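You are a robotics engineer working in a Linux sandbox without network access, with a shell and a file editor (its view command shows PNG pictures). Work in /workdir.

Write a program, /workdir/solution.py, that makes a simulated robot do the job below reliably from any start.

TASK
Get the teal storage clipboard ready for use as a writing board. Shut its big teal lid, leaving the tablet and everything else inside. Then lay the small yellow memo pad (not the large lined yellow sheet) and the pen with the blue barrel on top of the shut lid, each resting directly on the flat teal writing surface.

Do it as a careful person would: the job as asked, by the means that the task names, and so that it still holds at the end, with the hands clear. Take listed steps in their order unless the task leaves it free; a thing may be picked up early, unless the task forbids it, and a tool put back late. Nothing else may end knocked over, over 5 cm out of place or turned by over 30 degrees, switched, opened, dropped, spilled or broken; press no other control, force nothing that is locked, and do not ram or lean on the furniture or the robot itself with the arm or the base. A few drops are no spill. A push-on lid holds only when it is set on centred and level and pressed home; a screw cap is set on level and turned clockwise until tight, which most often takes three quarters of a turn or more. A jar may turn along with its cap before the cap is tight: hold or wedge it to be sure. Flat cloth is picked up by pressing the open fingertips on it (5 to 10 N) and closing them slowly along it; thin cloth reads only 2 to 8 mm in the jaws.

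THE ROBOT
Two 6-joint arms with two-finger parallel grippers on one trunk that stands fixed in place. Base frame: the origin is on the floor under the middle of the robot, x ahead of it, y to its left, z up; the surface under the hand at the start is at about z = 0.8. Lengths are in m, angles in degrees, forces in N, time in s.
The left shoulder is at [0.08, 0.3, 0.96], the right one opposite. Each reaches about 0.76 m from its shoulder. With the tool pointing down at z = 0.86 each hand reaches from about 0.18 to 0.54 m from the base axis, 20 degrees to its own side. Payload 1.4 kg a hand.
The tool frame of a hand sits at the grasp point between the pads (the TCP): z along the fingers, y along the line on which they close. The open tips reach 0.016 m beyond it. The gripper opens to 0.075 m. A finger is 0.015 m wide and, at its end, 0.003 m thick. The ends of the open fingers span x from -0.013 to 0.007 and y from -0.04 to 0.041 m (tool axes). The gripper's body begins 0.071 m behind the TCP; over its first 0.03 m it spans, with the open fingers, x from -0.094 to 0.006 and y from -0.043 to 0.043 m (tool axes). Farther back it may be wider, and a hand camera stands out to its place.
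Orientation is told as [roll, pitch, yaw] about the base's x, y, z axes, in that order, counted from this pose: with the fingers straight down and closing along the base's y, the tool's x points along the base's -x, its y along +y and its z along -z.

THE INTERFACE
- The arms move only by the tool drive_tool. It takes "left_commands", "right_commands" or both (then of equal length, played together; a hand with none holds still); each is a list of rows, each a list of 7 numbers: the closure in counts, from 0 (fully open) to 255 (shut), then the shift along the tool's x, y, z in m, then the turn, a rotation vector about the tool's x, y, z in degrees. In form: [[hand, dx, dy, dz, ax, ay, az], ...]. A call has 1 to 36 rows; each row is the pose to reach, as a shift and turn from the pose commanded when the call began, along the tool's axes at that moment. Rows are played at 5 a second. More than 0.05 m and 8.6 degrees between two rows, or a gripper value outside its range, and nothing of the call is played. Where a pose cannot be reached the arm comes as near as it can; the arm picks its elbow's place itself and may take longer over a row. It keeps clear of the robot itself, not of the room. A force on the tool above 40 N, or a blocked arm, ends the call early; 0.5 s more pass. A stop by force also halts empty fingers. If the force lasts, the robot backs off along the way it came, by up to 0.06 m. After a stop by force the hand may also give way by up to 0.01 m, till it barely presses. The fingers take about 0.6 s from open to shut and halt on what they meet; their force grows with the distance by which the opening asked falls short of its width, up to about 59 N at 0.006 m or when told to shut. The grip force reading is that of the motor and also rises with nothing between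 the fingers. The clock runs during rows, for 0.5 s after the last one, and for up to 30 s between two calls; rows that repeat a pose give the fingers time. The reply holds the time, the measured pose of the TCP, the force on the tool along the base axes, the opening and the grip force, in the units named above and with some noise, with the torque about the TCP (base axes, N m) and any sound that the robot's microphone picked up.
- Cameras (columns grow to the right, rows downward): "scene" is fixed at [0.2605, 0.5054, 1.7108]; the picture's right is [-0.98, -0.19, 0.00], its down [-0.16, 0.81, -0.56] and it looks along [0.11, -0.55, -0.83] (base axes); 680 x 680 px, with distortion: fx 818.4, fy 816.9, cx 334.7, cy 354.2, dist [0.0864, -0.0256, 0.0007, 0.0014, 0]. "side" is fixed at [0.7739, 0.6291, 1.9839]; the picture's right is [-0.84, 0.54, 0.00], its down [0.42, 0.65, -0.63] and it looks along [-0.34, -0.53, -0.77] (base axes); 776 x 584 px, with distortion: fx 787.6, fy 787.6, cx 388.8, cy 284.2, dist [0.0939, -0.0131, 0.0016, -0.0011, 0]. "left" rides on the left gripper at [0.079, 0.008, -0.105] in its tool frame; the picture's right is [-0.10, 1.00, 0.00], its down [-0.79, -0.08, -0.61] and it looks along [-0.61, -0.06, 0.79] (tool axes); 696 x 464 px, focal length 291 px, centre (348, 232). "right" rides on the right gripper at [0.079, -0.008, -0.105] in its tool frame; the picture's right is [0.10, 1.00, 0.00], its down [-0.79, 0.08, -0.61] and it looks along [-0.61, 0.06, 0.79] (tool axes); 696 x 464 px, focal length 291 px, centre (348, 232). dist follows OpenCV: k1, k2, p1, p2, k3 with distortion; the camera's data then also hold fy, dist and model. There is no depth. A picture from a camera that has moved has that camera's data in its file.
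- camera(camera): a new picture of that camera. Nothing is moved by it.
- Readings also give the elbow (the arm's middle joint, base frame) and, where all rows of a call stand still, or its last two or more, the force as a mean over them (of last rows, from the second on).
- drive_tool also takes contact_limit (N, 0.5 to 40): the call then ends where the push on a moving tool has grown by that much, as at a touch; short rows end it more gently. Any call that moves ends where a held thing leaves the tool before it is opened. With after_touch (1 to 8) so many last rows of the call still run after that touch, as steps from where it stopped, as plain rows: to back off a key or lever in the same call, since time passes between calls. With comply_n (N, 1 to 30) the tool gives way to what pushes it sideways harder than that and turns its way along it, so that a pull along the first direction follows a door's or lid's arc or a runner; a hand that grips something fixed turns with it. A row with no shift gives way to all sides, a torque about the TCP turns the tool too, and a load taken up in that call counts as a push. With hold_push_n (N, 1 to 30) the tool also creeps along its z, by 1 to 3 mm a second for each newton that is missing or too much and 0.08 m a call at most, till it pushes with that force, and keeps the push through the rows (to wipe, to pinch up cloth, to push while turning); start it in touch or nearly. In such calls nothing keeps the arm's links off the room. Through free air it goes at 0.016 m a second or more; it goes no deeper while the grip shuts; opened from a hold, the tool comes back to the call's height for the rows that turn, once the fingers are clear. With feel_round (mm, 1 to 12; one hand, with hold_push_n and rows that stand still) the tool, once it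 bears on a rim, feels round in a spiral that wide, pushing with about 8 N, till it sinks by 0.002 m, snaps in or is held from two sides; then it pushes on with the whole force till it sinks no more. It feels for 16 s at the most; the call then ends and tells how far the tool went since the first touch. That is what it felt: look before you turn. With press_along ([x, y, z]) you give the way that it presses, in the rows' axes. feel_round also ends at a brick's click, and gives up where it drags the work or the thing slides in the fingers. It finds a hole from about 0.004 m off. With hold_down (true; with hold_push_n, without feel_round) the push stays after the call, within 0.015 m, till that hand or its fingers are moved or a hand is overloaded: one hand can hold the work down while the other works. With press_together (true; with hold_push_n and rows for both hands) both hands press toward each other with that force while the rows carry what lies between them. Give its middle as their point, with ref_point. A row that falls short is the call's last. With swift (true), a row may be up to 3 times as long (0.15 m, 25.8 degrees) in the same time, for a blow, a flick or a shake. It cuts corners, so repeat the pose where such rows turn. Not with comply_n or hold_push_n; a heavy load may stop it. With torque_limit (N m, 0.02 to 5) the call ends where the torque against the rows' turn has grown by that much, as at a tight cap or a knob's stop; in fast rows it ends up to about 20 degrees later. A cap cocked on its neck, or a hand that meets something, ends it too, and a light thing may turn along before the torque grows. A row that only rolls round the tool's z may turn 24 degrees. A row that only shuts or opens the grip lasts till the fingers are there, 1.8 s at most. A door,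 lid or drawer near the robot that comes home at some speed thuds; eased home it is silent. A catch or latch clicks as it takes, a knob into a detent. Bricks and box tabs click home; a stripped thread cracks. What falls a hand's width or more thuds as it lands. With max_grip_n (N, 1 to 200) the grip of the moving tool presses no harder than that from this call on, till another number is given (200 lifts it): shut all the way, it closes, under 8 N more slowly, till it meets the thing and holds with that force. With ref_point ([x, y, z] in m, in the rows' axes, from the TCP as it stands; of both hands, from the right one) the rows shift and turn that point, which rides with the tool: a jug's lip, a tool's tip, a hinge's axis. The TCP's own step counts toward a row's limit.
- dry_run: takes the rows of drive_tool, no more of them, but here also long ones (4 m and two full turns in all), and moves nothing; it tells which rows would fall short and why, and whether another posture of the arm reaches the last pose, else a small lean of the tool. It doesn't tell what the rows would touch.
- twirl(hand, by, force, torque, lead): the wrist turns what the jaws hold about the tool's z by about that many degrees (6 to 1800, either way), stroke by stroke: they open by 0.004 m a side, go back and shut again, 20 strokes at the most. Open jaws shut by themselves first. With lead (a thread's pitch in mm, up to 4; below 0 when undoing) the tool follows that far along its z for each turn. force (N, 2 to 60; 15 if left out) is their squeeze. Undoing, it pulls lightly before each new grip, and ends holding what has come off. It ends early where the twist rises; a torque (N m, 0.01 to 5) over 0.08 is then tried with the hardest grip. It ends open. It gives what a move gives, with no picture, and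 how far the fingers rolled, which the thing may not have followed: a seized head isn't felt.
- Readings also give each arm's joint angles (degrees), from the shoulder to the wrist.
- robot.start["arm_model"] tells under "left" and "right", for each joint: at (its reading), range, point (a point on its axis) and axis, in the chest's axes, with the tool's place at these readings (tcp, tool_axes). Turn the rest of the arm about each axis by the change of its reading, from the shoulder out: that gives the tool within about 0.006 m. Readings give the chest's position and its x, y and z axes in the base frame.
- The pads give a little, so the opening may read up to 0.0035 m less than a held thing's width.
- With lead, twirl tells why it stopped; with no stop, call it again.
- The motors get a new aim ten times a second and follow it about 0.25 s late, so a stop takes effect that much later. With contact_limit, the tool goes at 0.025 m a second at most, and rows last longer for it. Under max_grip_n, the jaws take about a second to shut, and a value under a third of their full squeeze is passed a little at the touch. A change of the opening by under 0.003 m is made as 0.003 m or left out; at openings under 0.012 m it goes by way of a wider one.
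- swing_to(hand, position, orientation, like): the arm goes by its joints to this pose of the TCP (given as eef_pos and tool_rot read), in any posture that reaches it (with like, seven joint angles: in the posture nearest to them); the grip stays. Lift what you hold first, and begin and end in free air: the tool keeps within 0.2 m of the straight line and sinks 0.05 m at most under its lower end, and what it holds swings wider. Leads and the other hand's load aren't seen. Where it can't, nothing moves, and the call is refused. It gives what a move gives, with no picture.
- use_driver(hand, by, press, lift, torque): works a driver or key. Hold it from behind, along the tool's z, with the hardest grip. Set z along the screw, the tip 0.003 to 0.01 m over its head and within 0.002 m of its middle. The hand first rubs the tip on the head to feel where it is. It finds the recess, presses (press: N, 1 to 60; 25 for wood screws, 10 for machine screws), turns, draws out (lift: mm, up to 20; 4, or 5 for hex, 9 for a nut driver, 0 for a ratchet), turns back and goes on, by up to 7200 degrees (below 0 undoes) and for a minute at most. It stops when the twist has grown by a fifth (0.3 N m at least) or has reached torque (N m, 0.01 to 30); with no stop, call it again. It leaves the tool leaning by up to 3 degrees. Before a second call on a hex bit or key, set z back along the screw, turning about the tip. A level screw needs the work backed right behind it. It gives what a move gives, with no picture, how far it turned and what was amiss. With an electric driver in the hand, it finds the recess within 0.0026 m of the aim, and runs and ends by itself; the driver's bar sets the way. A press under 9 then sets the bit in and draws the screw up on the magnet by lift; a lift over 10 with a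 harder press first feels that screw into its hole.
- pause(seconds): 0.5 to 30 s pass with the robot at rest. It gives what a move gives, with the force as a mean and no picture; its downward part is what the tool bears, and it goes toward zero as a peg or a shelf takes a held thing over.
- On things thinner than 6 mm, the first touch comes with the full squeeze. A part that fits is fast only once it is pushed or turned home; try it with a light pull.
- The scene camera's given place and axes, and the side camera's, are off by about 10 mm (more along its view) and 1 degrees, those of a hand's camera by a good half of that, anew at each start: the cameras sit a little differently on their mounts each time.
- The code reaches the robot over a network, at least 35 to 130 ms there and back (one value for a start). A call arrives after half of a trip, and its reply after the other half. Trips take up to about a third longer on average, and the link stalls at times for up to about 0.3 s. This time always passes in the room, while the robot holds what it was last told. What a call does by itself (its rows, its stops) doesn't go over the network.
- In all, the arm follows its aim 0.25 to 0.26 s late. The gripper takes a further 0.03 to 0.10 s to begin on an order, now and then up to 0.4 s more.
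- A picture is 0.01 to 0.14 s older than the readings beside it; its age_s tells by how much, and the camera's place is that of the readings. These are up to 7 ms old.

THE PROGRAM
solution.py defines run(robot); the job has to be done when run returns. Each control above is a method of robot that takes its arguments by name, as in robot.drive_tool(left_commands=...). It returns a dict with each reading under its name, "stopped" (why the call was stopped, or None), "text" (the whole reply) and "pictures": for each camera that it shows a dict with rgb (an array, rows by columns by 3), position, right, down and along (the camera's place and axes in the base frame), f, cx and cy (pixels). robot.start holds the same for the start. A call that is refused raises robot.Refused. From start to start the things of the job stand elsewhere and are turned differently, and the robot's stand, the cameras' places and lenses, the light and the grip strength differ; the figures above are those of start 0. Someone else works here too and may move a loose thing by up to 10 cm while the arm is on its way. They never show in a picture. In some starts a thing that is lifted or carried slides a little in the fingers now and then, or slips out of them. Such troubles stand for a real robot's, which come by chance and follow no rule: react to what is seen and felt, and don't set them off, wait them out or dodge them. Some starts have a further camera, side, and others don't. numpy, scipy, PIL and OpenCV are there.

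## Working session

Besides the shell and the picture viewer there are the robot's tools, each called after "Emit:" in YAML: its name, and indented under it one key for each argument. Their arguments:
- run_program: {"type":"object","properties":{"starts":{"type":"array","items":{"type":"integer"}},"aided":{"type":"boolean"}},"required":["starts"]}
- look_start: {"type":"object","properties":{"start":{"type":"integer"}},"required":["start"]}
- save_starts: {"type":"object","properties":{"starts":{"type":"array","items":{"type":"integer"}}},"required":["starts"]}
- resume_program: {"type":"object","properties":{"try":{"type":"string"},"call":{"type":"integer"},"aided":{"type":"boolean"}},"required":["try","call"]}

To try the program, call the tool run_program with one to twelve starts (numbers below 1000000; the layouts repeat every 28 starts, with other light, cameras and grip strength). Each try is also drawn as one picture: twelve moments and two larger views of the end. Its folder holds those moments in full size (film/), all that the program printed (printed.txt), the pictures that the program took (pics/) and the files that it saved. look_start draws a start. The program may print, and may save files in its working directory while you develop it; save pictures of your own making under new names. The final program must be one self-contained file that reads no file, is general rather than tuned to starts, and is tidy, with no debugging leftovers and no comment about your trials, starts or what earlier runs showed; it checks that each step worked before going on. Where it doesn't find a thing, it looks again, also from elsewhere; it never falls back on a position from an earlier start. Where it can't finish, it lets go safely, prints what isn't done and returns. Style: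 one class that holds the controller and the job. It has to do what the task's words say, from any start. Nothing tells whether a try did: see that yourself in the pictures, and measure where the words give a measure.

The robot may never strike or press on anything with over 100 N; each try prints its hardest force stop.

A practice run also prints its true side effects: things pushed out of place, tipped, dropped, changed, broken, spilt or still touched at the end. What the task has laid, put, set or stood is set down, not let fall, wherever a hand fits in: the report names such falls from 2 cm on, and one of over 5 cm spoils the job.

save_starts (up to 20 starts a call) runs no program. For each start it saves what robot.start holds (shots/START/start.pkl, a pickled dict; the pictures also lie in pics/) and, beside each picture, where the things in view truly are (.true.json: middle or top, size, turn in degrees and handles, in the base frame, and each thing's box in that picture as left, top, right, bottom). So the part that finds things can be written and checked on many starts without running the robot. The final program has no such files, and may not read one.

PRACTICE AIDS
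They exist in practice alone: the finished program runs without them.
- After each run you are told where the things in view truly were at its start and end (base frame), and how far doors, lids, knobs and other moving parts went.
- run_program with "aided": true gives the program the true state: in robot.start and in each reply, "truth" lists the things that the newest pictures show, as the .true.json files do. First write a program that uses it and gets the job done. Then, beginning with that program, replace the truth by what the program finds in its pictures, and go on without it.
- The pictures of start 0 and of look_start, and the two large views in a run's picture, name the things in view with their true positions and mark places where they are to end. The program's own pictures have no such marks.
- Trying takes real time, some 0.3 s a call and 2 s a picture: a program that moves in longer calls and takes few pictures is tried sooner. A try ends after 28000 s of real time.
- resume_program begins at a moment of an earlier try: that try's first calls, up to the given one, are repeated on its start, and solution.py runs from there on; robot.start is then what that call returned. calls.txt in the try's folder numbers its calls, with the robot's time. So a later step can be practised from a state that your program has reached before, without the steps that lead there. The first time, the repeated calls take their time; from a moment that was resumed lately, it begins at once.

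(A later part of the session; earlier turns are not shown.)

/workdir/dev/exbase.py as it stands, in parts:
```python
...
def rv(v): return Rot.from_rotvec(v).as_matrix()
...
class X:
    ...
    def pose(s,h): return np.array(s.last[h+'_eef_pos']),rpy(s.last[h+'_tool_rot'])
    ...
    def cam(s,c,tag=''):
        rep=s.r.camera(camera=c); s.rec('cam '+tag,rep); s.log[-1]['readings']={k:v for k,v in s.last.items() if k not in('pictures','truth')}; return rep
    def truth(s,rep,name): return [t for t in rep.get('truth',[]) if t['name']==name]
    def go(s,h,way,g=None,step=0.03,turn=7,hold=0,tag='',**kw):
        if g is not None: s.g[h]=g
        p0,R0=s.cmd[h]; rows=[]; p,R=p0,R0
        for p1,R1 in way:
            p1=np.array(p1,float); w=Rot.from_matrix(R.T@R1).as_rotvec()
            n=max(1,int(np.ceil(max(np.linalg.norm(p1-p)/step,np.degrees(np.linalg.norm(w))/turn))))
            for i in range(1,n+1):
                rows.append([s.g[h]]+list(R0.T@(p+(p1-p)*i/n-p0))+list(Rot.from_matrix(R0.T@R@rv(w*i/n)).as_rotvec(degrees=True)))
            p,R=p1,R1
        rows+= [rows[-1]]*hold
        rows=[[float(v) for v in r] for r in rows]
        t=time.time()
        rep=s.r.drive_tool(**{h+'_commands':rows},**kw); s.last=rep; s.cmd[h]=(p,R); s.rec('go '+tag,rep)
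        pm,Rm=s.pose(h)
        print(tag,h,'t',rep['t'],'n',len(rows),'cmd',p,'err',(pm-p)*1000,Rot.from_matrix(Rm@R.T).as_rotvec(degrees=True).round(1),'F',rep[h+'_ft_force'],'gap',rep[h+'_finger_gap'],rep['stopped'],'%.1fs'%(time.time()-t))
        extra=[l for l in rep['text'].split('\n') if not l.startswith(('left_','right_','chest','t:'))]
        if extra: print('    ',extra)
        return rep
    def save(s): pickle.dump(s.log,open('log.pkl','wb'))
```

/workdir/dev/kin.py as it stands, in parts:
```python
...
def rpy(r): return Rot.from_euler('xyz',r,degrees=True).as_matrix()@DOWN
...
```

View /workdir/runs/002_start0/film.png

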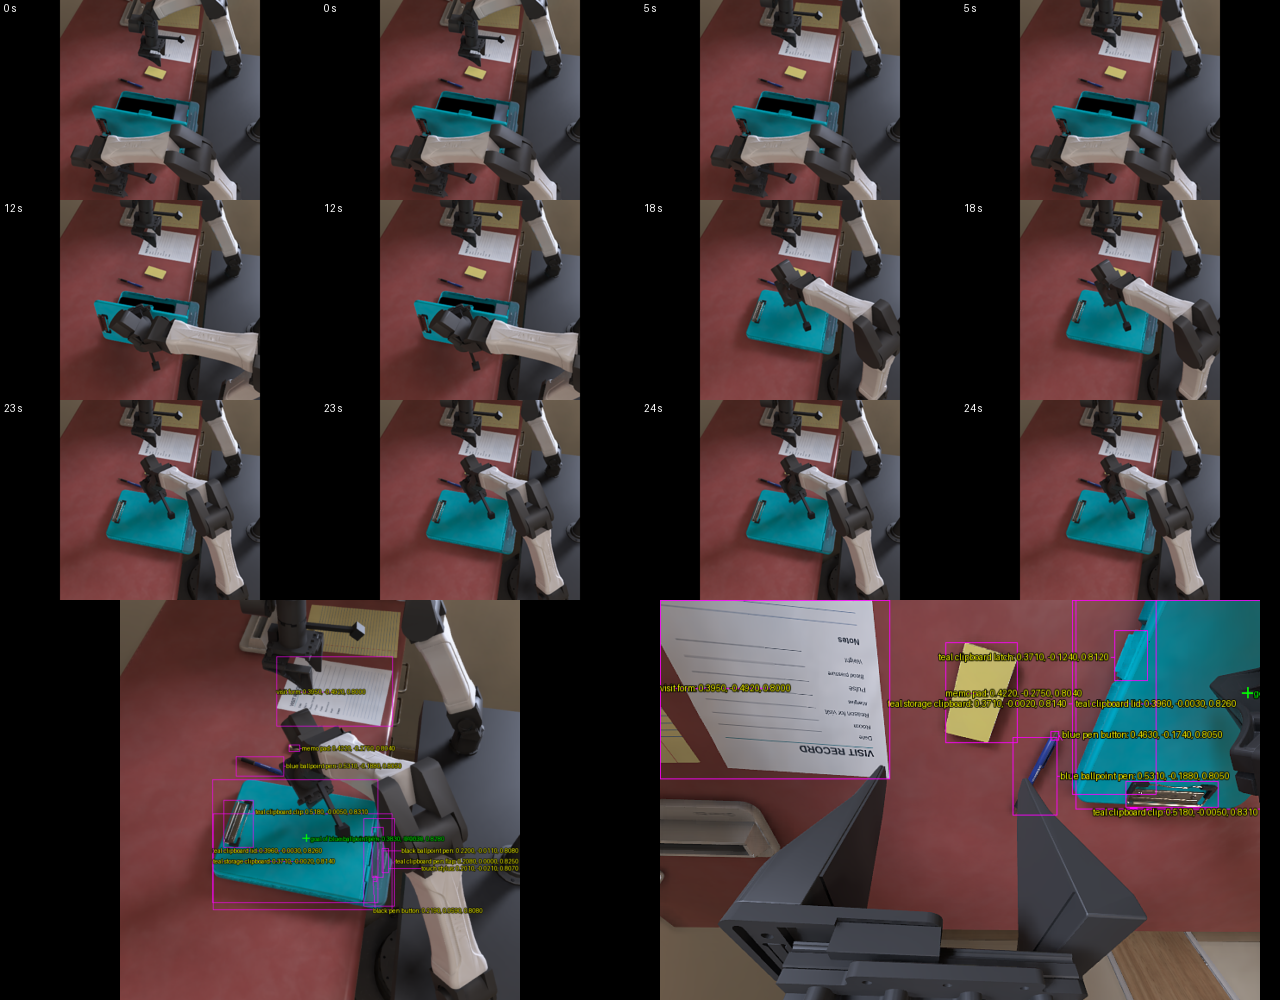

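```bash
cd /workdir; python3 - <<'E'
import pickle,cv2,numpy as np,sys
sys.path.insert(0,'dev')
from kin import *
L=pickle.load(open('runs/002_start0/log.pkl','rb'))
ims=[]
for d in L:
    if d['tag'] in('cam survey','cam half','cam shut'):
        p=d['pictures']['right']; r=d['readings']
        im=cv2.resize(p['rgb'][:,:,::-1],None,fx=2,fy=2,interpolation=cv2.INTER_CUBIC)
        P=np.array(r['right_eef_pos']);R=rpy(r['right_tool_rot']);g=r['right_finger_gap']
        C=np.array([p['right'],p['down'],p['along']])
        print(R.T@(p['position']-P),(C@R).round(4))
        for s in(-1,1):
            for x,z in[(0,0),(0,.016),(.007,.016),(-.013,.016)]:
                c=C@(P+R@[x,s*g/2,z]-p['position']);u=p['f']*c[:2]/c[2]+[p['cx'],p['cy']]
                cv2.circle(im,tuple((u*2).astype(int)),2,(0,255,0) if z else (0,255,255),-1)
        ims.append(im[300:800,350:1050])
        if d['tag']=='cam survey': print(d['truth'][:3], d['taken'])
cv2.imwrite('dev/m0.png',np.hstack(ims))
E
```

```text
[ 0.07945214 -0.00925879 -0.1054196 ] [[ 9.800e-02  9.952e-01 -5.000e-04]
 [-7.865e-01  7.710e-02 -6.129e-01]
 [-6.099e-01  6.050e-02  7.902e-01]]
[{'name': 'teal clipboard lid', 'centre': [0.399, 0.132, 0.941], 'handles': [[0.455, 0.131, 1.063]], 'moves': 'turns', 'axis': [-1.0, 0.02, 0.0], 'pivot': [0.398, 0.121, 0.817], 'now': 91.0, 'shut_open': [0.0, 110.0]}, {'name': 'memo pad', 'centre': [0.422, -0.275, 0.804], 'size': [0.096, 0.056, 0.009], 'yaw': 168.0, 'tilt': 0, 'foot_top_z': [0.8, 0.809]}, {'name': 'teal clipboard writing board', 'top': [0.385, 0.134, 0.941], 'size': [0.23, 0.28], 'yaw': 89.0}] 
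[ 0.07978644 -0.00873189 -0.10538163] [[ 9.720e-02  9.952e-01  9.000e-04]
 [-7.875e-01  7.760e-02 -6.115e-01]
 [-6.086e-01  5.870e-02  7.913e-01]]
[ 0.07976884 -0.00873266 -0.10533942] [[ 9.710e-02  9.952e-01  9.000e-04]
 [-7.870e-01  7.750e-02 -6.121e-01]
 [-6.093e-01  5.880e-02  7.908e-01]]
```

View /workdir/dev/m0.png

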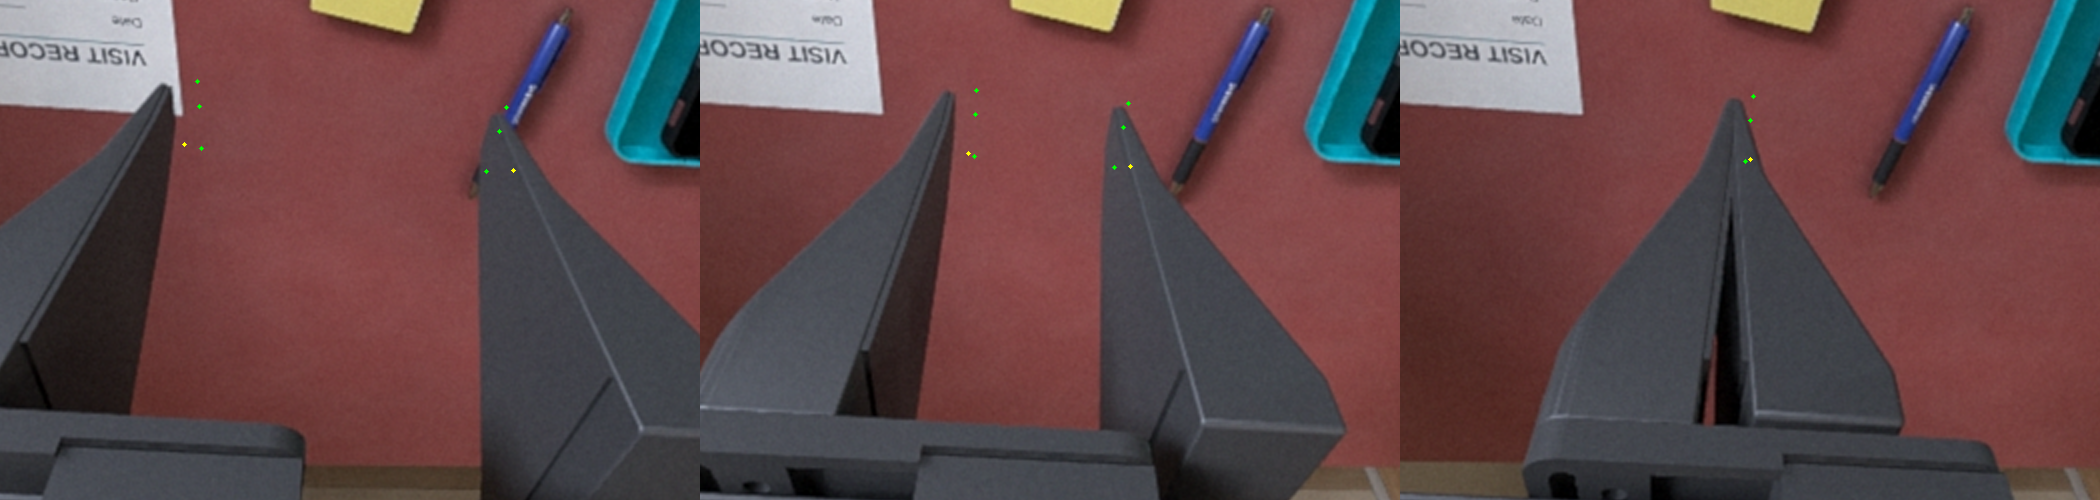

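View /workdir/runs/002_start0/pics/032_side.png

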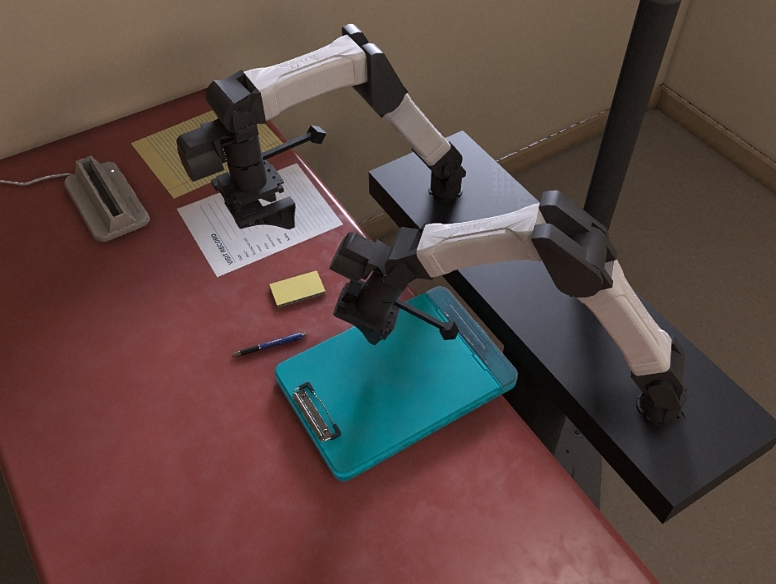

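```bash
cd /workdir; cat dev/exbase.py > solution.py; cat >> solution.py <<'E'
def run(robot):
    x=X(robot)
    try:
        pad=[t for t in x.truth(robot.start,'memo pad') if t['centre'][2]<.806][0]
        c=np.array(pad['centre'])
        def ori(yaw,tilt=0,side=0): return rv([0,-np.radians(tilt),0])@rv([np.radians(side),0,0])@rpy([0,0,yaw])
        poses=[((0.02,-.05,.15),0,5,0),((.06,-.1,.15),0,10,0),((.12,-.1,.15),0,25,0),((.12,-.08,.06),0,20,0),((.17,-.08,.08),0,25,0),((0.02,-.06,.08),0,0,0),((0,-.06,.08),-40,0,0),((0,-.06,.08),-85,0,0),
               ((0,-.08,.08),-40,0,0),((0.02,-.06,.08),0,0,0),((0,-.08,.10),45,0,0),((0,-.10,.10),85,0,0),((0,-.08,.10),45,0,0),((0.02,-.06,.08),0,0,0),((-.08,-.06,.08),0,0,0),((-.12,-.06,.12),0,0,0),((0,-.06,.1),0,0,20),((0,-.08,.1),0,0,-20),((0,-.06,.1),0,25,0),((0,-.075,.05),0,0,0)]
        for d,yaw,tilt,side in poses:
            x.go('right',[(c+d,ori(yaw,tilt,side))],hold=2,tag='p'); x.cam('right','p')
        for g in (0,255):
            p=c+[0,-.085,.04]
            x.go('right',[(p,ori(0))],g=g,hold=1,tag='pre'); x.cam('right','pre')
            for z in [.828,.822,.818,.814,.810,.806,.802,.798,.794]:
                rep=x.go('right',[((p[0],p[1],z),ori(0))],hold=2,tag='z')
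                if z in(.818,.810,.802,.794): x.cam('right','z')
                if rep['stopped'] or rep['right_ft_force'][2]>22: break
            x.go('right',[(p,ori(0))],tag='up')
        for lim in (3,6):
            rep=x.go('right',[(p-[0,0,.05],ori(0))],step=.004,tag='touch',contact_limit=lim); x.cam('right','touch')
            x.cmd['right']=x.pose('right')
            x.go('right',[(p,ori(0))],tag='up')
    finally: x.save()
E
sed -i "s/l.startswith(('left_','right_',/l.startswith(('left_','right_','left j','right j',/" solution.py dev/exbase.py
```

```text
(no output)
```

Emit:
run_program:
  starts: [0,6,9,8]
  aided: true

```text
start 0: the program ran to its end; ended at 73 s after 78 calls; force stops 0; side effects: none; picture: runs/003_start0/film.png
truly, at the start (base frame, m): teal clipboard lid middle [0.399, 0.132, 0.941], turned to 91.0 degrees (shut 0.0, open 110.0); memo pad middle [0.422, -0.275, 0.804], turned 168.0 degrees; teal clipboard writing board top [0.385, 0.134, 0.941], turned 89.0 degrees; blue ballpoint pen middle [0.531, -0.188, 0.805], turned -12.0 degrees; blue pen button middle [0.463, -0.174, 0.805], slid to -0.0 (shut 0.0, open 0.005); visit form middle [0.395, -0.492, 0.8], its own corners [[0.259, -0.379, 0.8], [0.252, -0.595, 0.801], [0.531, -0.605, 0.8], [0.538, -0.389, 0.8]], 100% lying open; teal clipboard clip middle [0.521, 0.135, 0.941], turned to -0.0 degrees (shut 0.0, open 50.0); tablet volume-down key middle [0.457, -0.094, 0.812], slid to -0.0 (shut 0.0, open 0.001); tablet volume-up key middle [0.479, -0.094, 0.812], slid to -0.0 (shut 0.0, open 0.001); teal clipboard latch middle [0.375, 0.121, 1.063], turned to -0.0 degrees (shut 0.0, open 30.0); tablet power key middle [0.517, -0.094, 0.812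], slid to -0.0 (shut 0.0, open 0.001); lab request pad middle [0.375, 0.565, 0.805], turned -84.0 degrees; memo pad middle [0.263, -0.059, 0.807], turned -91.0 degrees; tablet middle [0.42, -0.002, 0.81], turned -90.0 degrees; teal storage clipboard middle [0.371, -0.002, 0.814], turned -91.0 degrees; pen pot middle [0.665, 0.47, 0.849], turned -90.0 degrees
truly, at the end (base frame, m): teal clipboard lid middle [0.399, 0.132, 0.941], turned to 91.0 degrees (shut 0.0, open 110.0); memo pad middle [0.422, -0.275, 0.804], turned 168.0 degrees; teal clipboard writing board top [0.385, 0.134, 0.941], turned 89.0 degrees; blue ballpoint pen middle [0.531, -0.188, 0.805], turned -12.0 degrees; visit form middle [0.394, -0.493, 0.8], its own corners [[0.257, -0.381, 0.8], [0.252, -0.597, 0.801], [0.531, -0.604, 0.8], [0.536, -0.388, 0.8]], 100% lying open; blue pen button middle [0.463, -0.174, 0.805], slid to -0.0 (shut 0.0, open 0.005); teal clipboard clip middle [0.521, 0.135, 0.941], turned to -0.0 degrees (shut 0.0, open 50.0); teal clipboard latch middle [0.375, 0.121, 1.063], turned to -0.0 degrees (shut 0.0, open 30.0); lab request pad middle [0.375, 0.565, 0.805], turned -84.0 degrees; tablet power key middle [0.517, -0.094, 0.812], slid to -0.0 (shut 0.0, open 0.001); tablet middle [0.42, -0.002, 0.81], turned -90.0 degrees; teal storage clipboard middle [0.371, -0.002, 0.814], turned -91.0 degrees; pen pot middle [0.665, 0.47, 0.849], turned -90.0 degrees; memo pad middle [0.263, -0.059, 0.807], turned -91.0 degrees; teal clipboard pen flap middle [0.208, 0.0, 0.825], turned to -0.0 degrees (shut 0.0, open 91.0); black ballpoint pen middle [0.22, -0.011, 0.808], turned -90.0 degrees
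truly, parts that move: teal clipboard lid turns from 0 (shut) to 110 (open) degrees: 91 at the start, 91 to 91 on the way, 91 at the end; blue pen button slides from 0 (shut) to 5 (open) mm: -0 at the start, -0 to -0 on the way, -0 at the end; teal clipboard clip turns from 0 (shut) to 50 (open) degrees: -0 at the start, -0 to -0 on the way, -0 at the end; tablet volume-down key slides from 0 (shut) to 1 (open) mm: -0 at the start, -0 to -0 on the way, -0 at the end; tablet volume-up key slides from 0 (shut) to 1 (open) mm: -0 at the start, -0 to -0 on the way, -0 at the end; teal clipboard latch turns from 0 (shut) to 30 (open) degrees: -0 at the start, -0 to -0 on the way, -0 at the end; tablet power key slides from 0 (shut) to 1 (open) mm: -0 at the start, -0 to -0 on the way, -0 at the end; teal clipboard pen flap turns from 0 (shut) to 91 (open) degrees: -0 at the start, -0 to -0 on the way, -0 at the end
, -0.9, -2.6] gap 0.075 None 5.9s
pre right t 55.4 n 2 cmd [ 0.422 -0.36   0.844] err [-1.7  1.2 -6.8] [ 0.1  1.  -0.1] F [-0.8, 0.5, -1.0] gap 0.0 None 1.1s
z right t 56.7 n 3 cmd [ 0.422 -0.36   0.828] err [4.2 0.  4.1] [-0.2 -0.7 -0.1] F [0.9, 0.4, 1.5] gap 0.0 None 0.8s
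z right t 57.9 n 3 cmd [ 0.422 -0.36   0.822] err [2.5 0.3 5.7] [-0.2 -0.6 -0.1] F [-0.8, 0.7, 0.2] gap 0.0 None 0.8s
z right t 59.0 n 3 cmd [ 0.422 -0.36   0.818] err [2.7 0.7 5.4] [-0.2 -0.6 -0.1] F [0.3, 0.2, 1.0] gap 0.0 None 0.8s
z right t 60.3 n 3 cmd [ 0.422 -0.36   0.814] err [2.5 0.8 5.2] [-0.2 -0.6 -0.1] F [-0.2, 0.0, 1.3] gap 0.0 None 0.8s
z right t 61.5 n 3 cmd [ 0.422 -0.36   0.81 ] err [2.3 0.6 5.1] [-0.2 -0.6 -0.1] F [0.6, -0.3, 2.5] gap 0.0 None 0.8s
z right t 62.7 n 3 cmd [ 0.422 -0.36   0.806] err [2.6 0.7 8.8] [-0.2 -0.6 -0.1] F [1.4, -0.1, 3.4] gap 0.0 None 0.9s
z right t 63.9 n 3 cmd [ 0.422 -0.36   0.802] err [ 2.8  0.7 12.6] [-0.2 -0.6 -0.1] F [2.2, 0.1, 5.2] gap 0.0 None 0.8s
z right t 65.2 n 3 cmd [ 0.422 -0.36   0.798] err [ 2.9  0.9 16.3] [-0.2 -0.6 -0. ] F [0.0, 0.1, 7.1] gap 0.0 None 0.9s
z right t 66.3 n 3 cmd [ 0.422 -0.36   0.794] err [ 2.8  0.8 20.1] [-0.2 -0.7 -0. ] F [0.6, -0.1, 9.3] gap 0.0 None 0.9s
up right t 67.5 n 2 cmd [ 0.422 -0.36   0.844] err [-3.   0.7 -5.9] [ 0.2  1.2 -0.1] F [-2.0, 0.7, -2.6] gap 0.0 None 0.8s
touch right t 68.4 n 13 cmd [ 0.422 -0.36   0.794] err [-2.1  1.4 44. ] [ 0.1  1.1 -0.1] F [0.1, -0.6, 0.4] gap 0.0 stopped in row 2 (right hand): the force on the tool changed by as much as was asked; the commanded pose now lies on the row's line, as far along as the tool got 0.9s
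     ["stopped in row 2 (right hand): the force on the tool changed by as much as was asked; the commanded pose now lies on the row's line, as far along as the tool got"]
up right t 69.2 n 1 cmd [ 0.422 -0.36   0.844] err [-0.9  0.9 -4.9] [0.  0.6 0. ] F [7.4, -0.8, -0.7] gap 0.0 None 0.6s
touch right t 72.2 n 13 cmd [ 0.422 -0.36   0.794] err [ 0.6  0.6 21.6] [-0.1 -0.3 -0. ] F [-0.7, 0.0, 1.2] gap 0.0 stopped in row 12 (right hand): the force on the tool changed by as much as was asked; the commanded pose now lies on the row's line, as far along as the tool got 2.1s
     ["stopped in row 12 (right hand): the force on the tool changed by as much as was asked; the commanded pose now lies on the row's line, as far along as the tool got"]
up right t 73.0 n 1 cmd [ 0.422 -0.36   0.844] err [-4.3  0.8 -6.9] [ 0.3  1.4 -0. ] F [0.0, 0.5, -2.2] gap 0.0 None 0.6s

start 6: the program ran to its end; ended at 73 s after 78 calls; force stops 0; side effects: none; picture: runs/003_start6/film.png
truly, at the start (base frame, m): teal clipboard lid middle [0.399, 0.132, 0.941], turned to 91.0 degrees (shut 0.0, open 110.0); memo pad middle [0.453, -0.247, 0.804], turned -69.0 degrees; teal clipboard writing board top [0.385, 0.134, 0.941], turned 89.0 degrees; blue ballpoint pen middle [0.606, -0.275, 0.805], turned -19.0 degrees; blue pen button middle [0.54, -0.253, 0.805], slid to -0.0 (shut 0.0, open 0.005); teal clipboard clip middle [0.521, 0.135, 0.941], turned to -0.0 degrees (shut 0.0, open 50.0); visit form middle [0.395, -0.492, 0.8], its own corners [[0.259, -0.379, 0.8], [0.252, -0.595, 0.801], [0.531, -0.605, 0.8], [0.538, -0.389, 0.8]], 100% lying open; tablet volume-down key middle [0.457, -0.094, 0.812], slid to -0.0 (shut 0.0, open 0.001); tablet volume-up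 key middle [0.479, -0.094, 0.812], slid to -0.0 (shut 0.0, open 0.001); tablet power key middle [0.517, -0.094, 0.812], slid to -0.0 (shut 0.0, open 0.001); teal clipboard latch middle [0.375, 0.121, 1.063], turned to -0.0 degrees (shut 0.0, open 30.0); lab request pad middle [0.375, 0.565, 0.805], turned -84.0 degrees; memo pad middle [0.263, -0.059, 0.807], turned -91.0 degrees; tablet middle [0.42, -0.002, 0.81], turned -90.0 degrees; teal storage clipboard middle [0.371, -0.002, 0.814], turned -91.0 degrees; pen pot middle [0.665, 0.47, 0.849], turned -90.0 degrees
truly, at the end (base frame, m): teal clipboard lid middle [0.399, 0.132, 0.941], turned to 91.0 degrees (shut 0.0, open 110.0); memo pad middle [0.453, -0.247, 0.804], turned -69.0 degrees; teal clipboard writing board top [0.385, 0.134, 0.941], turned 89.0 degrees; blue ballpoint pen middle [0.606, -0.275, 0.805], turned -19.0 degrees; blue pen button middle [0.54, -0.253, 0.805], slid to -0.0 (shut 0.0, open 0.005); visit form middle [0.395, -0.492, 0.8], its own corners [[0.259, -0.379, 0.8], [0.252, -0.595, 0.801], [0.531, -0.605, 0.8], [0.538, -0.389, 0.8]], 100% lying open; teal clipboard clip middle [0.521, 0.135, 0.941], turned to -0.0 degrees (shut 0.0, open 50.0); tablet power key middle [0.517, -0.094, 0.812], slid to -0.0 (shut 0.0, open 0.001); teal clipboard latch middle [0.375, 0.121, 1.063], turned to -0.0 degrees (shut 0.0, open 30.0); lab request pad middle [0.375, 0.565, 0.805], turned -84.0 degrees; tablet middle [0.42, -0.002, 0.81], turned -90.0 degrees; teal storage clipboard middle [0.371, -0.002, 0.814], turned -91.0 degrees; pen pot middle [0.665, 0.47, 0.849], turned -90.0 degrees; memo pad middle [0.263, -0.059, 0.807], turned -91.0 degrees; teal clipboard pen flap middle [0.208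, 0.0, 0.825], turned to -0.0 degrees (shut 0.0, open 91.0); black ballpoint pen middle [0.22, -0.011, 0.808], turned -90.0 degrees
truly, parts that move: teal clipboard lid turns from 0 (shut) to 110 (open) degrees: 91 at the start, 91 to 91 on the way, 91 at the end; blue pen button slides from 0 (shut) to 5 (open) mm: -0 at the start, -0 to -0 on the way, -0 at the end; teal clipboard clip turns from 0 (shut) to 50 (open) degrees: -0 at the start, -0 to -0 on the way, -0 at the end; tablet volume-down key slides from 0 (shut) to 1 (open) mm: -0 at the start, -0 to -0 on the way, -0 at the end; tablet volume-up key slides from 0 (shut) to 1 (open) mm: -0 at the start, -0 to -0 on the way, -0 at the end; tablet power key slides from 0 (shut) to 1 (open) mm: -0 at the start, -0 to -0 on the way, -0 at the end; teal clipboard latch turns from 0 (shut) to 30 (open) degrees: -0 at the start, -0 to -0 on the way, -0 at the end; teal clipboard pen flap turns from 0 (shut) to 91 (open) degrees: -0 at the start, -0 to -0 on the way, -0 at the end
2.3, -0.2, -2.4] gap 0.0749 None 0.9s
pre right t 55.2 n 2 cmd [ 0.453 -0.332  0.844] err [-2.2  2.1 -5.3] [0.5 0.9 0.1] F [2.6, -0.5, -0.3] gap 0.0 None 1.1s
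z right t 56.5 n 3 cmd [ 0.453 -0.332  0.828] err [1.4 1.1 3. ] [ 0.4 -0.4  0.1] F [2.1, -0.4, 1.5] gap 0.0 None 0.8s
z right t 57.6 n 3 cmd [ 0.453 -0.332  0.822] err [2.5 1.7 6.1] [ 0.3 -0.8  0.1] F [-0.4, -0.3, 1.9] gap 0.0 None 0.8s
z right t 58.8 n 3 cmd [ 0.453 -0.332  0.818] err [2.2 1.5 5.6] [ 0.3 -0.8  0.1] F [0.3, -0.6, 1.4] gap 0.0 None 0.8s
z right t 60.0 n 3 cmd [ 0.453 -0.332  0.814] err [2.5 1.  5.4] [ 0.3 -0.7  0.1] F [0.2, 0.6, 0.9] gap 0.0 None 0.8s
z right t 61.2 n 3 cmd [ 0.453 -0.332  0.81 ] err [2.6 1.1 5.5] [ 0.3 -0.8  0.1] F [-0.6, -0.2, 2.2] gap 0.0 None 0.9s
z right t 62.4 n 3 cmd [ 0.453 -0.332  0.806] err [2.8 1.3 9.2] [ 0.3 -0.8  0.1] F [1.5, 1.0, 3.8] gap 0.0 None 0.9s
z right t 63.6 n 3 cmd [ 0.453 -0.332  0.802] err [ 2.9  1.2 13. ] [ 0.3 -0.8  0.1] F [2.0, -0.9, 5.7] gap 0.0 None 0.9s
z right t 64.8 n 3 cmd [ 0.453 -0.332  0.798] err [ 3.   1.4 16.8] [ 0.3 -0.8  0.1] F [2.1, 0.3, 7.6] gap 0.0 None 0.9s
z right t 66.0 n 3 cmd [ 0.453 -0.332  0.794] err [ 3.1  1.4 20.6] [ 0.3 -0.8  0.1] F [2.6, -0.2, 8.8] gap 0.0 None 0.9s
up right t 67.0 n 2 cmd [ 0.453 -0.332  0.844] err [-3.5  1.9 -7.4] [0.5 1.3 0.1] F [-0.3, -1.1, -3.4] gap 0.0 None 0.7s
touch right t 68.2 n 13 cmd [ 0.453 -0.332  0.794] err [ 0.5  1.2 40.8] [ 0.4  0.3 -0. ] F [2.0, -0.6, 0.0] gap 0.0 stopped in row 3 (right hand): the force on the tool changed by as much as was asked; the commanded pose now lies on the row's line, as far along as the tool got 1.2s
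     ["stopped in row 3 (right hand): the force on the tool changed by as much as was asked; the commanded pose now lies on the row's line, as far along as the tool got"]
up right t 69.2 n 1 cmd [ 0.453 -0.332  0.844] err [-2.4  0.4 -6.2] [0.1 0.8 0.1] F [8.9, -0.5, -0.8] gap 0.0 None 0.7s
touch right t 72.2 n 13 cmd [ 0.453 -0.332  0.794] err [ 2.4  0.5 22.2] [ 0.  -0.8  0.1] F [-0.5, 0.3, 0.4] gap 0.0 stopped in row 12 (right hand): the force on the tool changed by as much as was asked; the commanded pose now lies on the row's line, as far along as the tool got 2.3s
     ["stopped in row 12 (right hand): the force on the tool changed by as much as was asked; the commanded pose now lies on the row's line, as far along as the tool got"]
up right t 73.0 n 1 cmd [ 0.453 -0.332  0.844] err [-3.   0.8 -9.1] [0.1 1.  0.1] F [-3.5, 0.1, -2.2] gap 0.0 None 0.6s

start 9: the program ran to its end; ended at 75 s after 78 calls; force stops 0; side effects: none; picture: runs/003_start9/film.png
truly, at the start (base frame, m): teal clipboard lid middle [0.399, 0.132, 0.941], turned to 91.0 degrees (shut 0.0, open 110.0); memo pad middle [0.434, -0.267, 0.804], turned -74.0 degrees; teal clipboard writing board top [0.385, 0.134, 0.941], turned 89.0 degrees; blue ballpoint pen middle [0.618, -0.349, 0.805], turned -85.0 degrees; visit form middle [0.395, -0.492, 0.8], its own corners [[0.259, -0.379, 0.8], [0.252, -0.595, 0.801], [0.531, -0.605, 0.8], [0.538, -0.389, 0.8]], 100% lying open; teal clipboard clip middle [0.521, 0.135, 0.941], turned to -0.0 degrees (shut 0.0, open 50.0); tablet volume-down key middle [0.457, -0.094, 0.812], slid to -0.0 (shut 0.0, open 0.001); blue pen button middle [0.612, -0.279, 0.805], slid to -0.0 (shut 0.0, open 0.005); tablet volume-up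 key middle [0.479, -0.094, 0.812], slid to -0.0 (shut 0.0, open 0.001); tablet power key middle [0.517, -0.094, 0.812], slid to -0.0 (shut 0.0, open 0.001); teal clipboard latch middle [0.375, 0.121, 1.063], turned to -0.0 degrees (shut 0.0, open 30.0); lab request pad middle [0.375, 0.565, 0.805], turned -84.0 degrees; memo pad middle [0.263, -0.059, 0.807], turned -91.0 degrees; tablet middle [0.42, -0.002, 0.81], turned -90.0 degrees; teal storage clipboard middle [0.371, -0.002, 0.814], turned -91.0 degrees; pen pot middle [0.665, 0.47, 0.849], turned -90.0 degrees
truly, at the end (base frame, m): teal clipboard lid middle [0.399, 0.132, 0.941], turned to 91.0 degrees (shut 0.0, open 110.0); memo pad middle [0.529, -0.286, 0.804], turned -74.0 degrees; teal clipboard writing board top [0.385, 0.134, 0.941], turned 89.0 degrees; blue ballpoint pen middle [0.618, -0.349, 0.805], turned -85.0 degrees; visit form middle [0.395, -0.493, 0.8], its own corners [[0.259, -0.381, 0.8], [0.252, -0.597, 0.801], [0.531, -0.605, 0.8], [0.537, -0.389, 0.8]], 100% lying open; blue pen button middle [0.612, -0.279, 0.805], slid to -0.0 (shut 0.0, open 0.005); teal clipboard clip middle [0.521, 0.135, 0.941], turned to -0.0 degrees (shut 0.0, open 50.0); teal clipboard latch middle [0.375, 0.121, 1.063], turned to -0.0 degrees (shut 0.0, open 30.0); tablet power key middle [0.517, -0.094, 0.812], slid to -0.0 (shut 0.0, open 0.001); lab request pad middle [0.375, 0.565, 0.805], turned -84.0 degrees; tablet middle [0.42, -0.002, 0.81], turned -90.0 degrees; teal storage clipboard middle [0.371, -0.002, 0.814], turned -91.0 degrees; pen pot middle [0.665, 0.47, 0.849], turned -90.0 degrees; memo pad middle [0.263, -0.059, 0.807], turned -91.0 degrees; teal clipboard pen flap middle [0.208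, 0.0, 0.825], turned to -0.0 degrees (shut 0.0, open 91.0); black ballpoint pen middle [0.22, -0.011, 0.808], turned -90.0 degrees
truly, parts that move: teal clipboard lid turns from 0 (shut) to 110 (open) degrees: 91 at the start, 91 to 91 on the way, 91 at the end; teal clipboard clip turns from 0 (shut) to 50 (open) degrees: -0 at the start, -0 to -0 on the way, -0 at the end; tablet volume-down key slides from 0 (shut) to 1 (open) mm: -0 at the start, -0 to -0 on the way, -0 at the end; blue pen button slides from 0 (shut) to 5 (open) mm: -0 at the start, -0 to -0 on the way, -0 at the end; tablet volume-up key slides from 0 (shut) to 1 (open) mm: -0 at the start, -0 to -0 on the way, -0 at the end; tablet power key slides from 0 (shut) to 1 (open) mm: -0 at the start, -0 to -0 on the way, -0 at the end; teal clipboard latch turns from 0 (shut) to 30 (open) degrees: -0 at the start, -0 to -0 on the way, -0 at the end; teal clipboard pen flap turns from 0 (shut) to 91 (open) degrees: -0 at the start, -0 to -0 on the way, -0 at the end
 -2.7] gap 0.0751 None 3.3s
pre right t 56.7 n 2 cmd [ 0.434 -0.352  0.844] err [-1.5  2.8 -6. ] [ 0.   0.9 -0.1] F [1.4, -0.9, -0.8] gap 0.0 None 1.0s
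z right t 58.0 n 3 cmd [ 0.434 -0.352  0.828] err [3.3 1.6 3.8] [-0.2 -0.6 -0.2] F [-0.1, 0.2, 0.9] gap 0.0 None 0.9s
z right t 59.2 n 3 cmd [ 0.434 -0.352  0.822] err [3.9 1.3 6. ] [-0.2 -0.8 -0.2] F [-2.3, -0.1, 2.0] gap 0.0 None 0.9s
z right t 60.4 n 3 cmd [ 0.434 -0.352  0.818] err [4.1 1.  6.2] [-0.2 -0.8 -0.2] F [0.1, 0.6, 1.7] gap 0.0 None 0.9s
z right t 61.7 n 3 cmd [ 0.434 -0.352  0.814] err [3.1 1.2 6.1] [-0.2 -0.8 -0.2] F [1.1, 0.4, 2.2] gap 0.0 None 0.9s
z right t 62.9 n 3 cmd [ 0.434 -0.352  0.81 ] err [3.3 1.1 6.5] [-0.2 -0.9 -0.2] F [0.2, 0.2, 1.8] gap 0.0 None 0.9s
z right t 64.2 n 3 cmd [ 0.434 -0.352  0.806] err [4.2 1.2 8.9] [-0.3 -0.9 -0.1] F [0.7, -1.2, 5.0] gap 0.0 None 0.9s
z right t 65.4 n 3 cmd [ 0.434 -0.352  0.802] err [ 4.3  1.  12.6] [-0.3 -0.9 -0.2] F [1.9, 0.5, 4.9] gap 0.0 None 1.0s
z right t 66.7 n 3 cmd [ 0.434 -0.352  0.798] err [ 4.1  0.6 16.6] [-0.3 -1.  -0.2] F [2.2, 0.5, 7.2] gap 0.0 None 1.2s
z right t 67.9 n 3 cmd [ 0.434 -0.352  0.794] err [ 4.1  0.7 20.3] [-0.3 -1.  -0.2] F [3.2, 0.4, 8.4] gap 0.0 None 1.0s
up right t 69.0 n 2 cmd [ 0.434 -0.352  0.844] err [-6.2  1.9 -7.7] [ 0.   1.3 -0.2] F [-0.1, 0.6, -2.6] gap 0.0 None 0.8s
touch right t 70.0 n 13 cmd [ 0.434 -0.352  0.794] err [-5.4  2.3 42. ] [ 0.   1.2 -0.1] F [0.5, -0.1, -0.2] gap 0.0 stopped in row 2 (right hand): the force on the tool changed by as much as was asked; the commanded pose now lies on the row's line, as far along as the tool got 0.7s
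     ["stopped in row 2 (right hand): the force on the tool changed by as much as was asked; the commanded pose now lies on the row's line, as far along as the tool got"]
up right t 70.9 n 1 cmd [ 0.434 -0.352  0.844] err [-1.9  0.9 -3.2] [-0.1  0.7 -0.2] F [-1.2, 1.0, -1.6] gap 0.0 None 0.6s
touch right t 73.7 n 13 cmd [ 0.434 -0.352  0.794] err [ 3.   0.9 21.8] [-0.2 -0.6 -0.1] F [0.5, -0.2, 0.2] gap 0.0 stopped in row 11 (right hand): the force on the tool changed by as much as was asked; the commanded pose now lies on the row's line, as far along as the tool got 2.4s
     ["stopped in row 11 (right hand): the force on the tool changed by as much as was asked; the commanded pose now lies on the row's line, as far along as the tool got"]
up right t 74.6 n 1 cmd [ 0.434 -0.352  0.844] err [ -4.7   0.7 -10.6] [ 0.1  1.2 -0. ] F [0.2, 0.3, -2.3] gap 0.0 None 0.6s

start 8: the program ran to its end; ended at 73 s after 78 calls; force stops 0; side effects: none; picture: runs/003_start8/film.png
truly, at the start (base frame, m): teal clipboard lid middle [0.449, 0.082, 0.941], turned to 91.0 degrees (shut 0.0, open 110.0); memo pad middle [0.473, -0.262, 0.804], turned 8.0 degrees; teal clipboard writing board top [0.435, 0.084, 0.941], turned 89.0 degrees; blue ballpoint pen middle [0.603, -0.284, 0.805], turned -22.0 degrees; blue pen button middle [0.538, -0.259, 0.805], slid to -0.0 (shut 0.0, open 0.005); tablet volume-down key middle [0.507, -0.144, 0.812], slid to -0.0 (shut 0.0, open 0.001); memo pad middle [0.313, -0.109, 0.807], turned -91.0 degrees; lab request pad middle [0.425, 0.515, 0.805], turned -84.0 degrees; teal storage clipboard middle [0.421, -0.052, 0.814], turned -91.0 degrees; visit form middle [0.445, -0.542, 0.8], its own corners [[0.309, -0.429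, 0.8], [0.302, -0.645, 0.801], [0.581, -0.655, 0.8], [0.588, -0.439, 0.8]], 100% lying open; tablet middle [0.47, -0.052, 0.81], turned -90.0 degrees; touch stylus middle [0.251, -0.071, 0.807], turned 88.0 degrees; teal clipboard clip middle [0.571, 0.085, 0.941], turned to -0.0 degrees (shut 0.0, open 50.0); black ballpoint pen middle [0.27, -0.061, 0.808], turned -90.0 degrees; teal clipboard pen flap middle [0.258, -0.05, 0.825], turned to -0.0 degrees (shut 0.0, open 91.0); teal clipboard latch middle [0.425, 0.071, 1.063], turned to -0.0 degrees (shut 0.0, open 30.0)
truly, at the end (base frame, m): teal clipboard lid middle [0.449, 0.082, 0.941], turned to 91.0 degrees (shut 0.0, open 110.0); memo pad middle [0.473, -0.262, 0.804], turned 8.0 degrees; teal clipboard writing board top [0.435, 0.084, 0.941], turned 89.0 degrees; blue ballpoint pen middle [0.603, -0.284, 0.805], turned -22.0 degrees; blue pen button middle [0.538, -0.259, 0.805], slid to -0.0 (shut 0.0, open 0.005); visit form middle [0.445, -0.542, 0.8], its own corners [[0.309, -0.429, 0.8], [0.302, -0.645, 0.801], [0.581, -0.655, 0.8], [0.588, -0.439, 0.8]], 100% lying open; tablet volume-up key middle [0.529, -0.144, 0.812], slid to -0.0 (shut 0.0, open 0.001); tablet power key middle [0.567, -0.144, 0.812], slid to -0.0 (shut 0.0, open 0.001); lab request pad middle [0.425, 0.515, 0.805], turned -84.0 degrees; memo pad middle [0.313, -0.109, 0.807], turned -91.0 degrees; teal clipboard clip middle [0.571, 0.085, 0.941], turned to -0.0 degrees (shut 0.0, open 50.0); teal clipboard latch middle [0.425, 0.071, 1.063], turned to -0.0 degrees (shut 0.0, open 30.0); tablet middle [0.47, -0.052, 0.81], turned -90.0 degrees; teal storage clipboard middle [0.421, -0.052, 0.814], turned -91.0 degrees;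 pen pot middle [0.715, 0.42, 0.849], turned -90.0 degrees; touch stylus middle [0.251, -0.071, 0.807], turned 88.0 degrees
truly, parts that move: teal clipboard lid turns from 0 (shut) to 110 (open) degrees: 91 at the start, 91 to 91 on the way, 91 at the end; blue pen button slides from 0 (shut) to 5 (open) mm: -0 at the start, -0 to -0 on the way, -0 at the end; tablet volume-down key slides from 0 (shut) to 1 (open) mm: -0 at the start, -0 to -0 on the way, -0 at the end; teal clipboard clip turns from 0 (shut) to 50 (open) degrees: -0 at the start, -0 to -0 on the way, -0 at the end; teal clipboard pen flap turns from 0 (shut) to 91 (open) degrees: -0 at the start, -0 to -0 on the way, -0 at the end; teal clipboard latch turns from 0 (shut) to 30 (open) degrees: -0 at the start, -0 to -0 on the way, -0 at the end; tablet volume-up key slides from 0 (shut) to 1 (open) mm: -0 at the start, -0 to -0 on the way, -0 at the end; tablet power key slides from 0 (shut) to 1 (open) mm: -0 at the start, -0 to -0 on the way, -0 at the end
 2 cmd [ 0.473 -0.347  0.844] err [-22.3  -1.1  -9.9] [ 0.2  2.2 -0.1] F [3.4, -1.2, -0.7] gap 0.0 None 1.3s
z right t 56.2 n 3 cmd [ 0.473 -0.347  0.828] err [-21.6  -1.5  -3.3] [ 0.1  1.5 -0.1] F [2.5, -0.7, 0.3] gap 0.0 None 0.8s
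z right t 57.4 n 3 cmd [ 0.473 -0.347  0.822] err [-20.9  -1.2  -1.5] [ 0.1  1.1 -0.1] F [2.3, -0.1, 1.3] gap 0.0 None 0.8s
z right t 58.6 n 3 cmd [ 0.473 -0.347  0.818] err [-19.9  -1.1   1.5] [ 0.   0.8 -0.1] F [-1.6, 0.3, 0.8] gap 0.0 None 0.8s
z right t 59.8 n 3 cmd [ 0.473 -0.347  0.814] err [-19.3  -1.2   2.5] [ 0.   0.7 -0.1] F [-1.1, 0.0, 0.7] gap 0.0 None 0.9s
z right t 61.0 n 3 cmd [ 0.473 -0.347  0.81 ] err [-18.1  -1.2   4.6] [0.  0.6 0. ] F [0.5, 0.2, 3.6] gap 0.0 None 0.9s
z right t 62.3 n 3 cmd [ 0.473 -0.347  0.806] err [-17.6  -1.2   8.3] [0.  0.5 0. ] F [4.1, -0.2, 4.5] gap 0.0 None 0.9s
z right t 63.4 n 3 cmd [ 0.473 -0.347  0.802] err [-17.4  -1.5  11.7] [ 0.   0.4 -0.1] F [4.6, -0.7, 7.5] gap 0.0 None 0.9s
z right t 64.7 n 3 cmd [ 0.473 -0.347  0.798] err [-17.3  -1.5  15.4] [ 0.   0.4 -0.1] F [5.4, -0.2, 9.1] gap 0.0 None 0.9s
z right t 65.9 n 3 cmd [ 0.473 -0.347  0.794] err [-17.2  -1.8  19.1] [ 0.   0.4 -0.1] F [3.8, -0.9, 9.9] gap 0.0 None 1.2s
up right t 66.9 n 2 cmd [ 0.473 -0.347  0.844] err [-23.4   0.  -11.4] [ 0.2  2.7 -0. ] F [1.5, -0.4, -3.9] gap 0.0 None 0.8s
touch right t 68.2 n 13 cmd [ 0.473 -0.347  0.794] err [-22.   -0.8  35.7] [ 0.2  2.2 -0. ] F [0.6, -0.6, 0.2] gap 0.0 stopped in row 3 (right hand): the force on the tool changed by as much as was asked; the commanded pose now lies on the row's line, as far along as the tool got 0.9s
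     ["stopped in row 3 (right hand): the force on the tool changed by as much as was asked; the commanded pose now lies on the row's line, as far along as the tool got"]
up right t 69.0 n 1 cmd [ 0.473 -0.347  0.844] err [ 1.4 -2.2  5.5] [-0.2 -1.4  0.1] F [-6.2, 0.5, 0.4] gap 0.0 None 0.6s
touch right t 72.0 n 13 cmd [ 0.473 -0.347  0.794] err [ 3.  -1.9 22.2] [-0.2 -1.3  0.1] F [-0.2, -0.1, 0.5] gap 0.0 stopped in row 12 (right hand): the force on the tool changed by as much as was asked; the commanded pose now lies on the row's line, as far along as the tool got 2.2s
     ["stopped in row 12 (right hand): the force on the tool changed by as much as was asked; the commanded pose now lies on the row's line, as far along as the tool got"]
up right t 72.9 n 1 cmd [ 0.473 -0.347  0.844] err [-3.7 -0.7 -8.8] [0.1 1.  0.1] F [3.2, -0.4, -2.9] gap 0.0 None 0.7s
```

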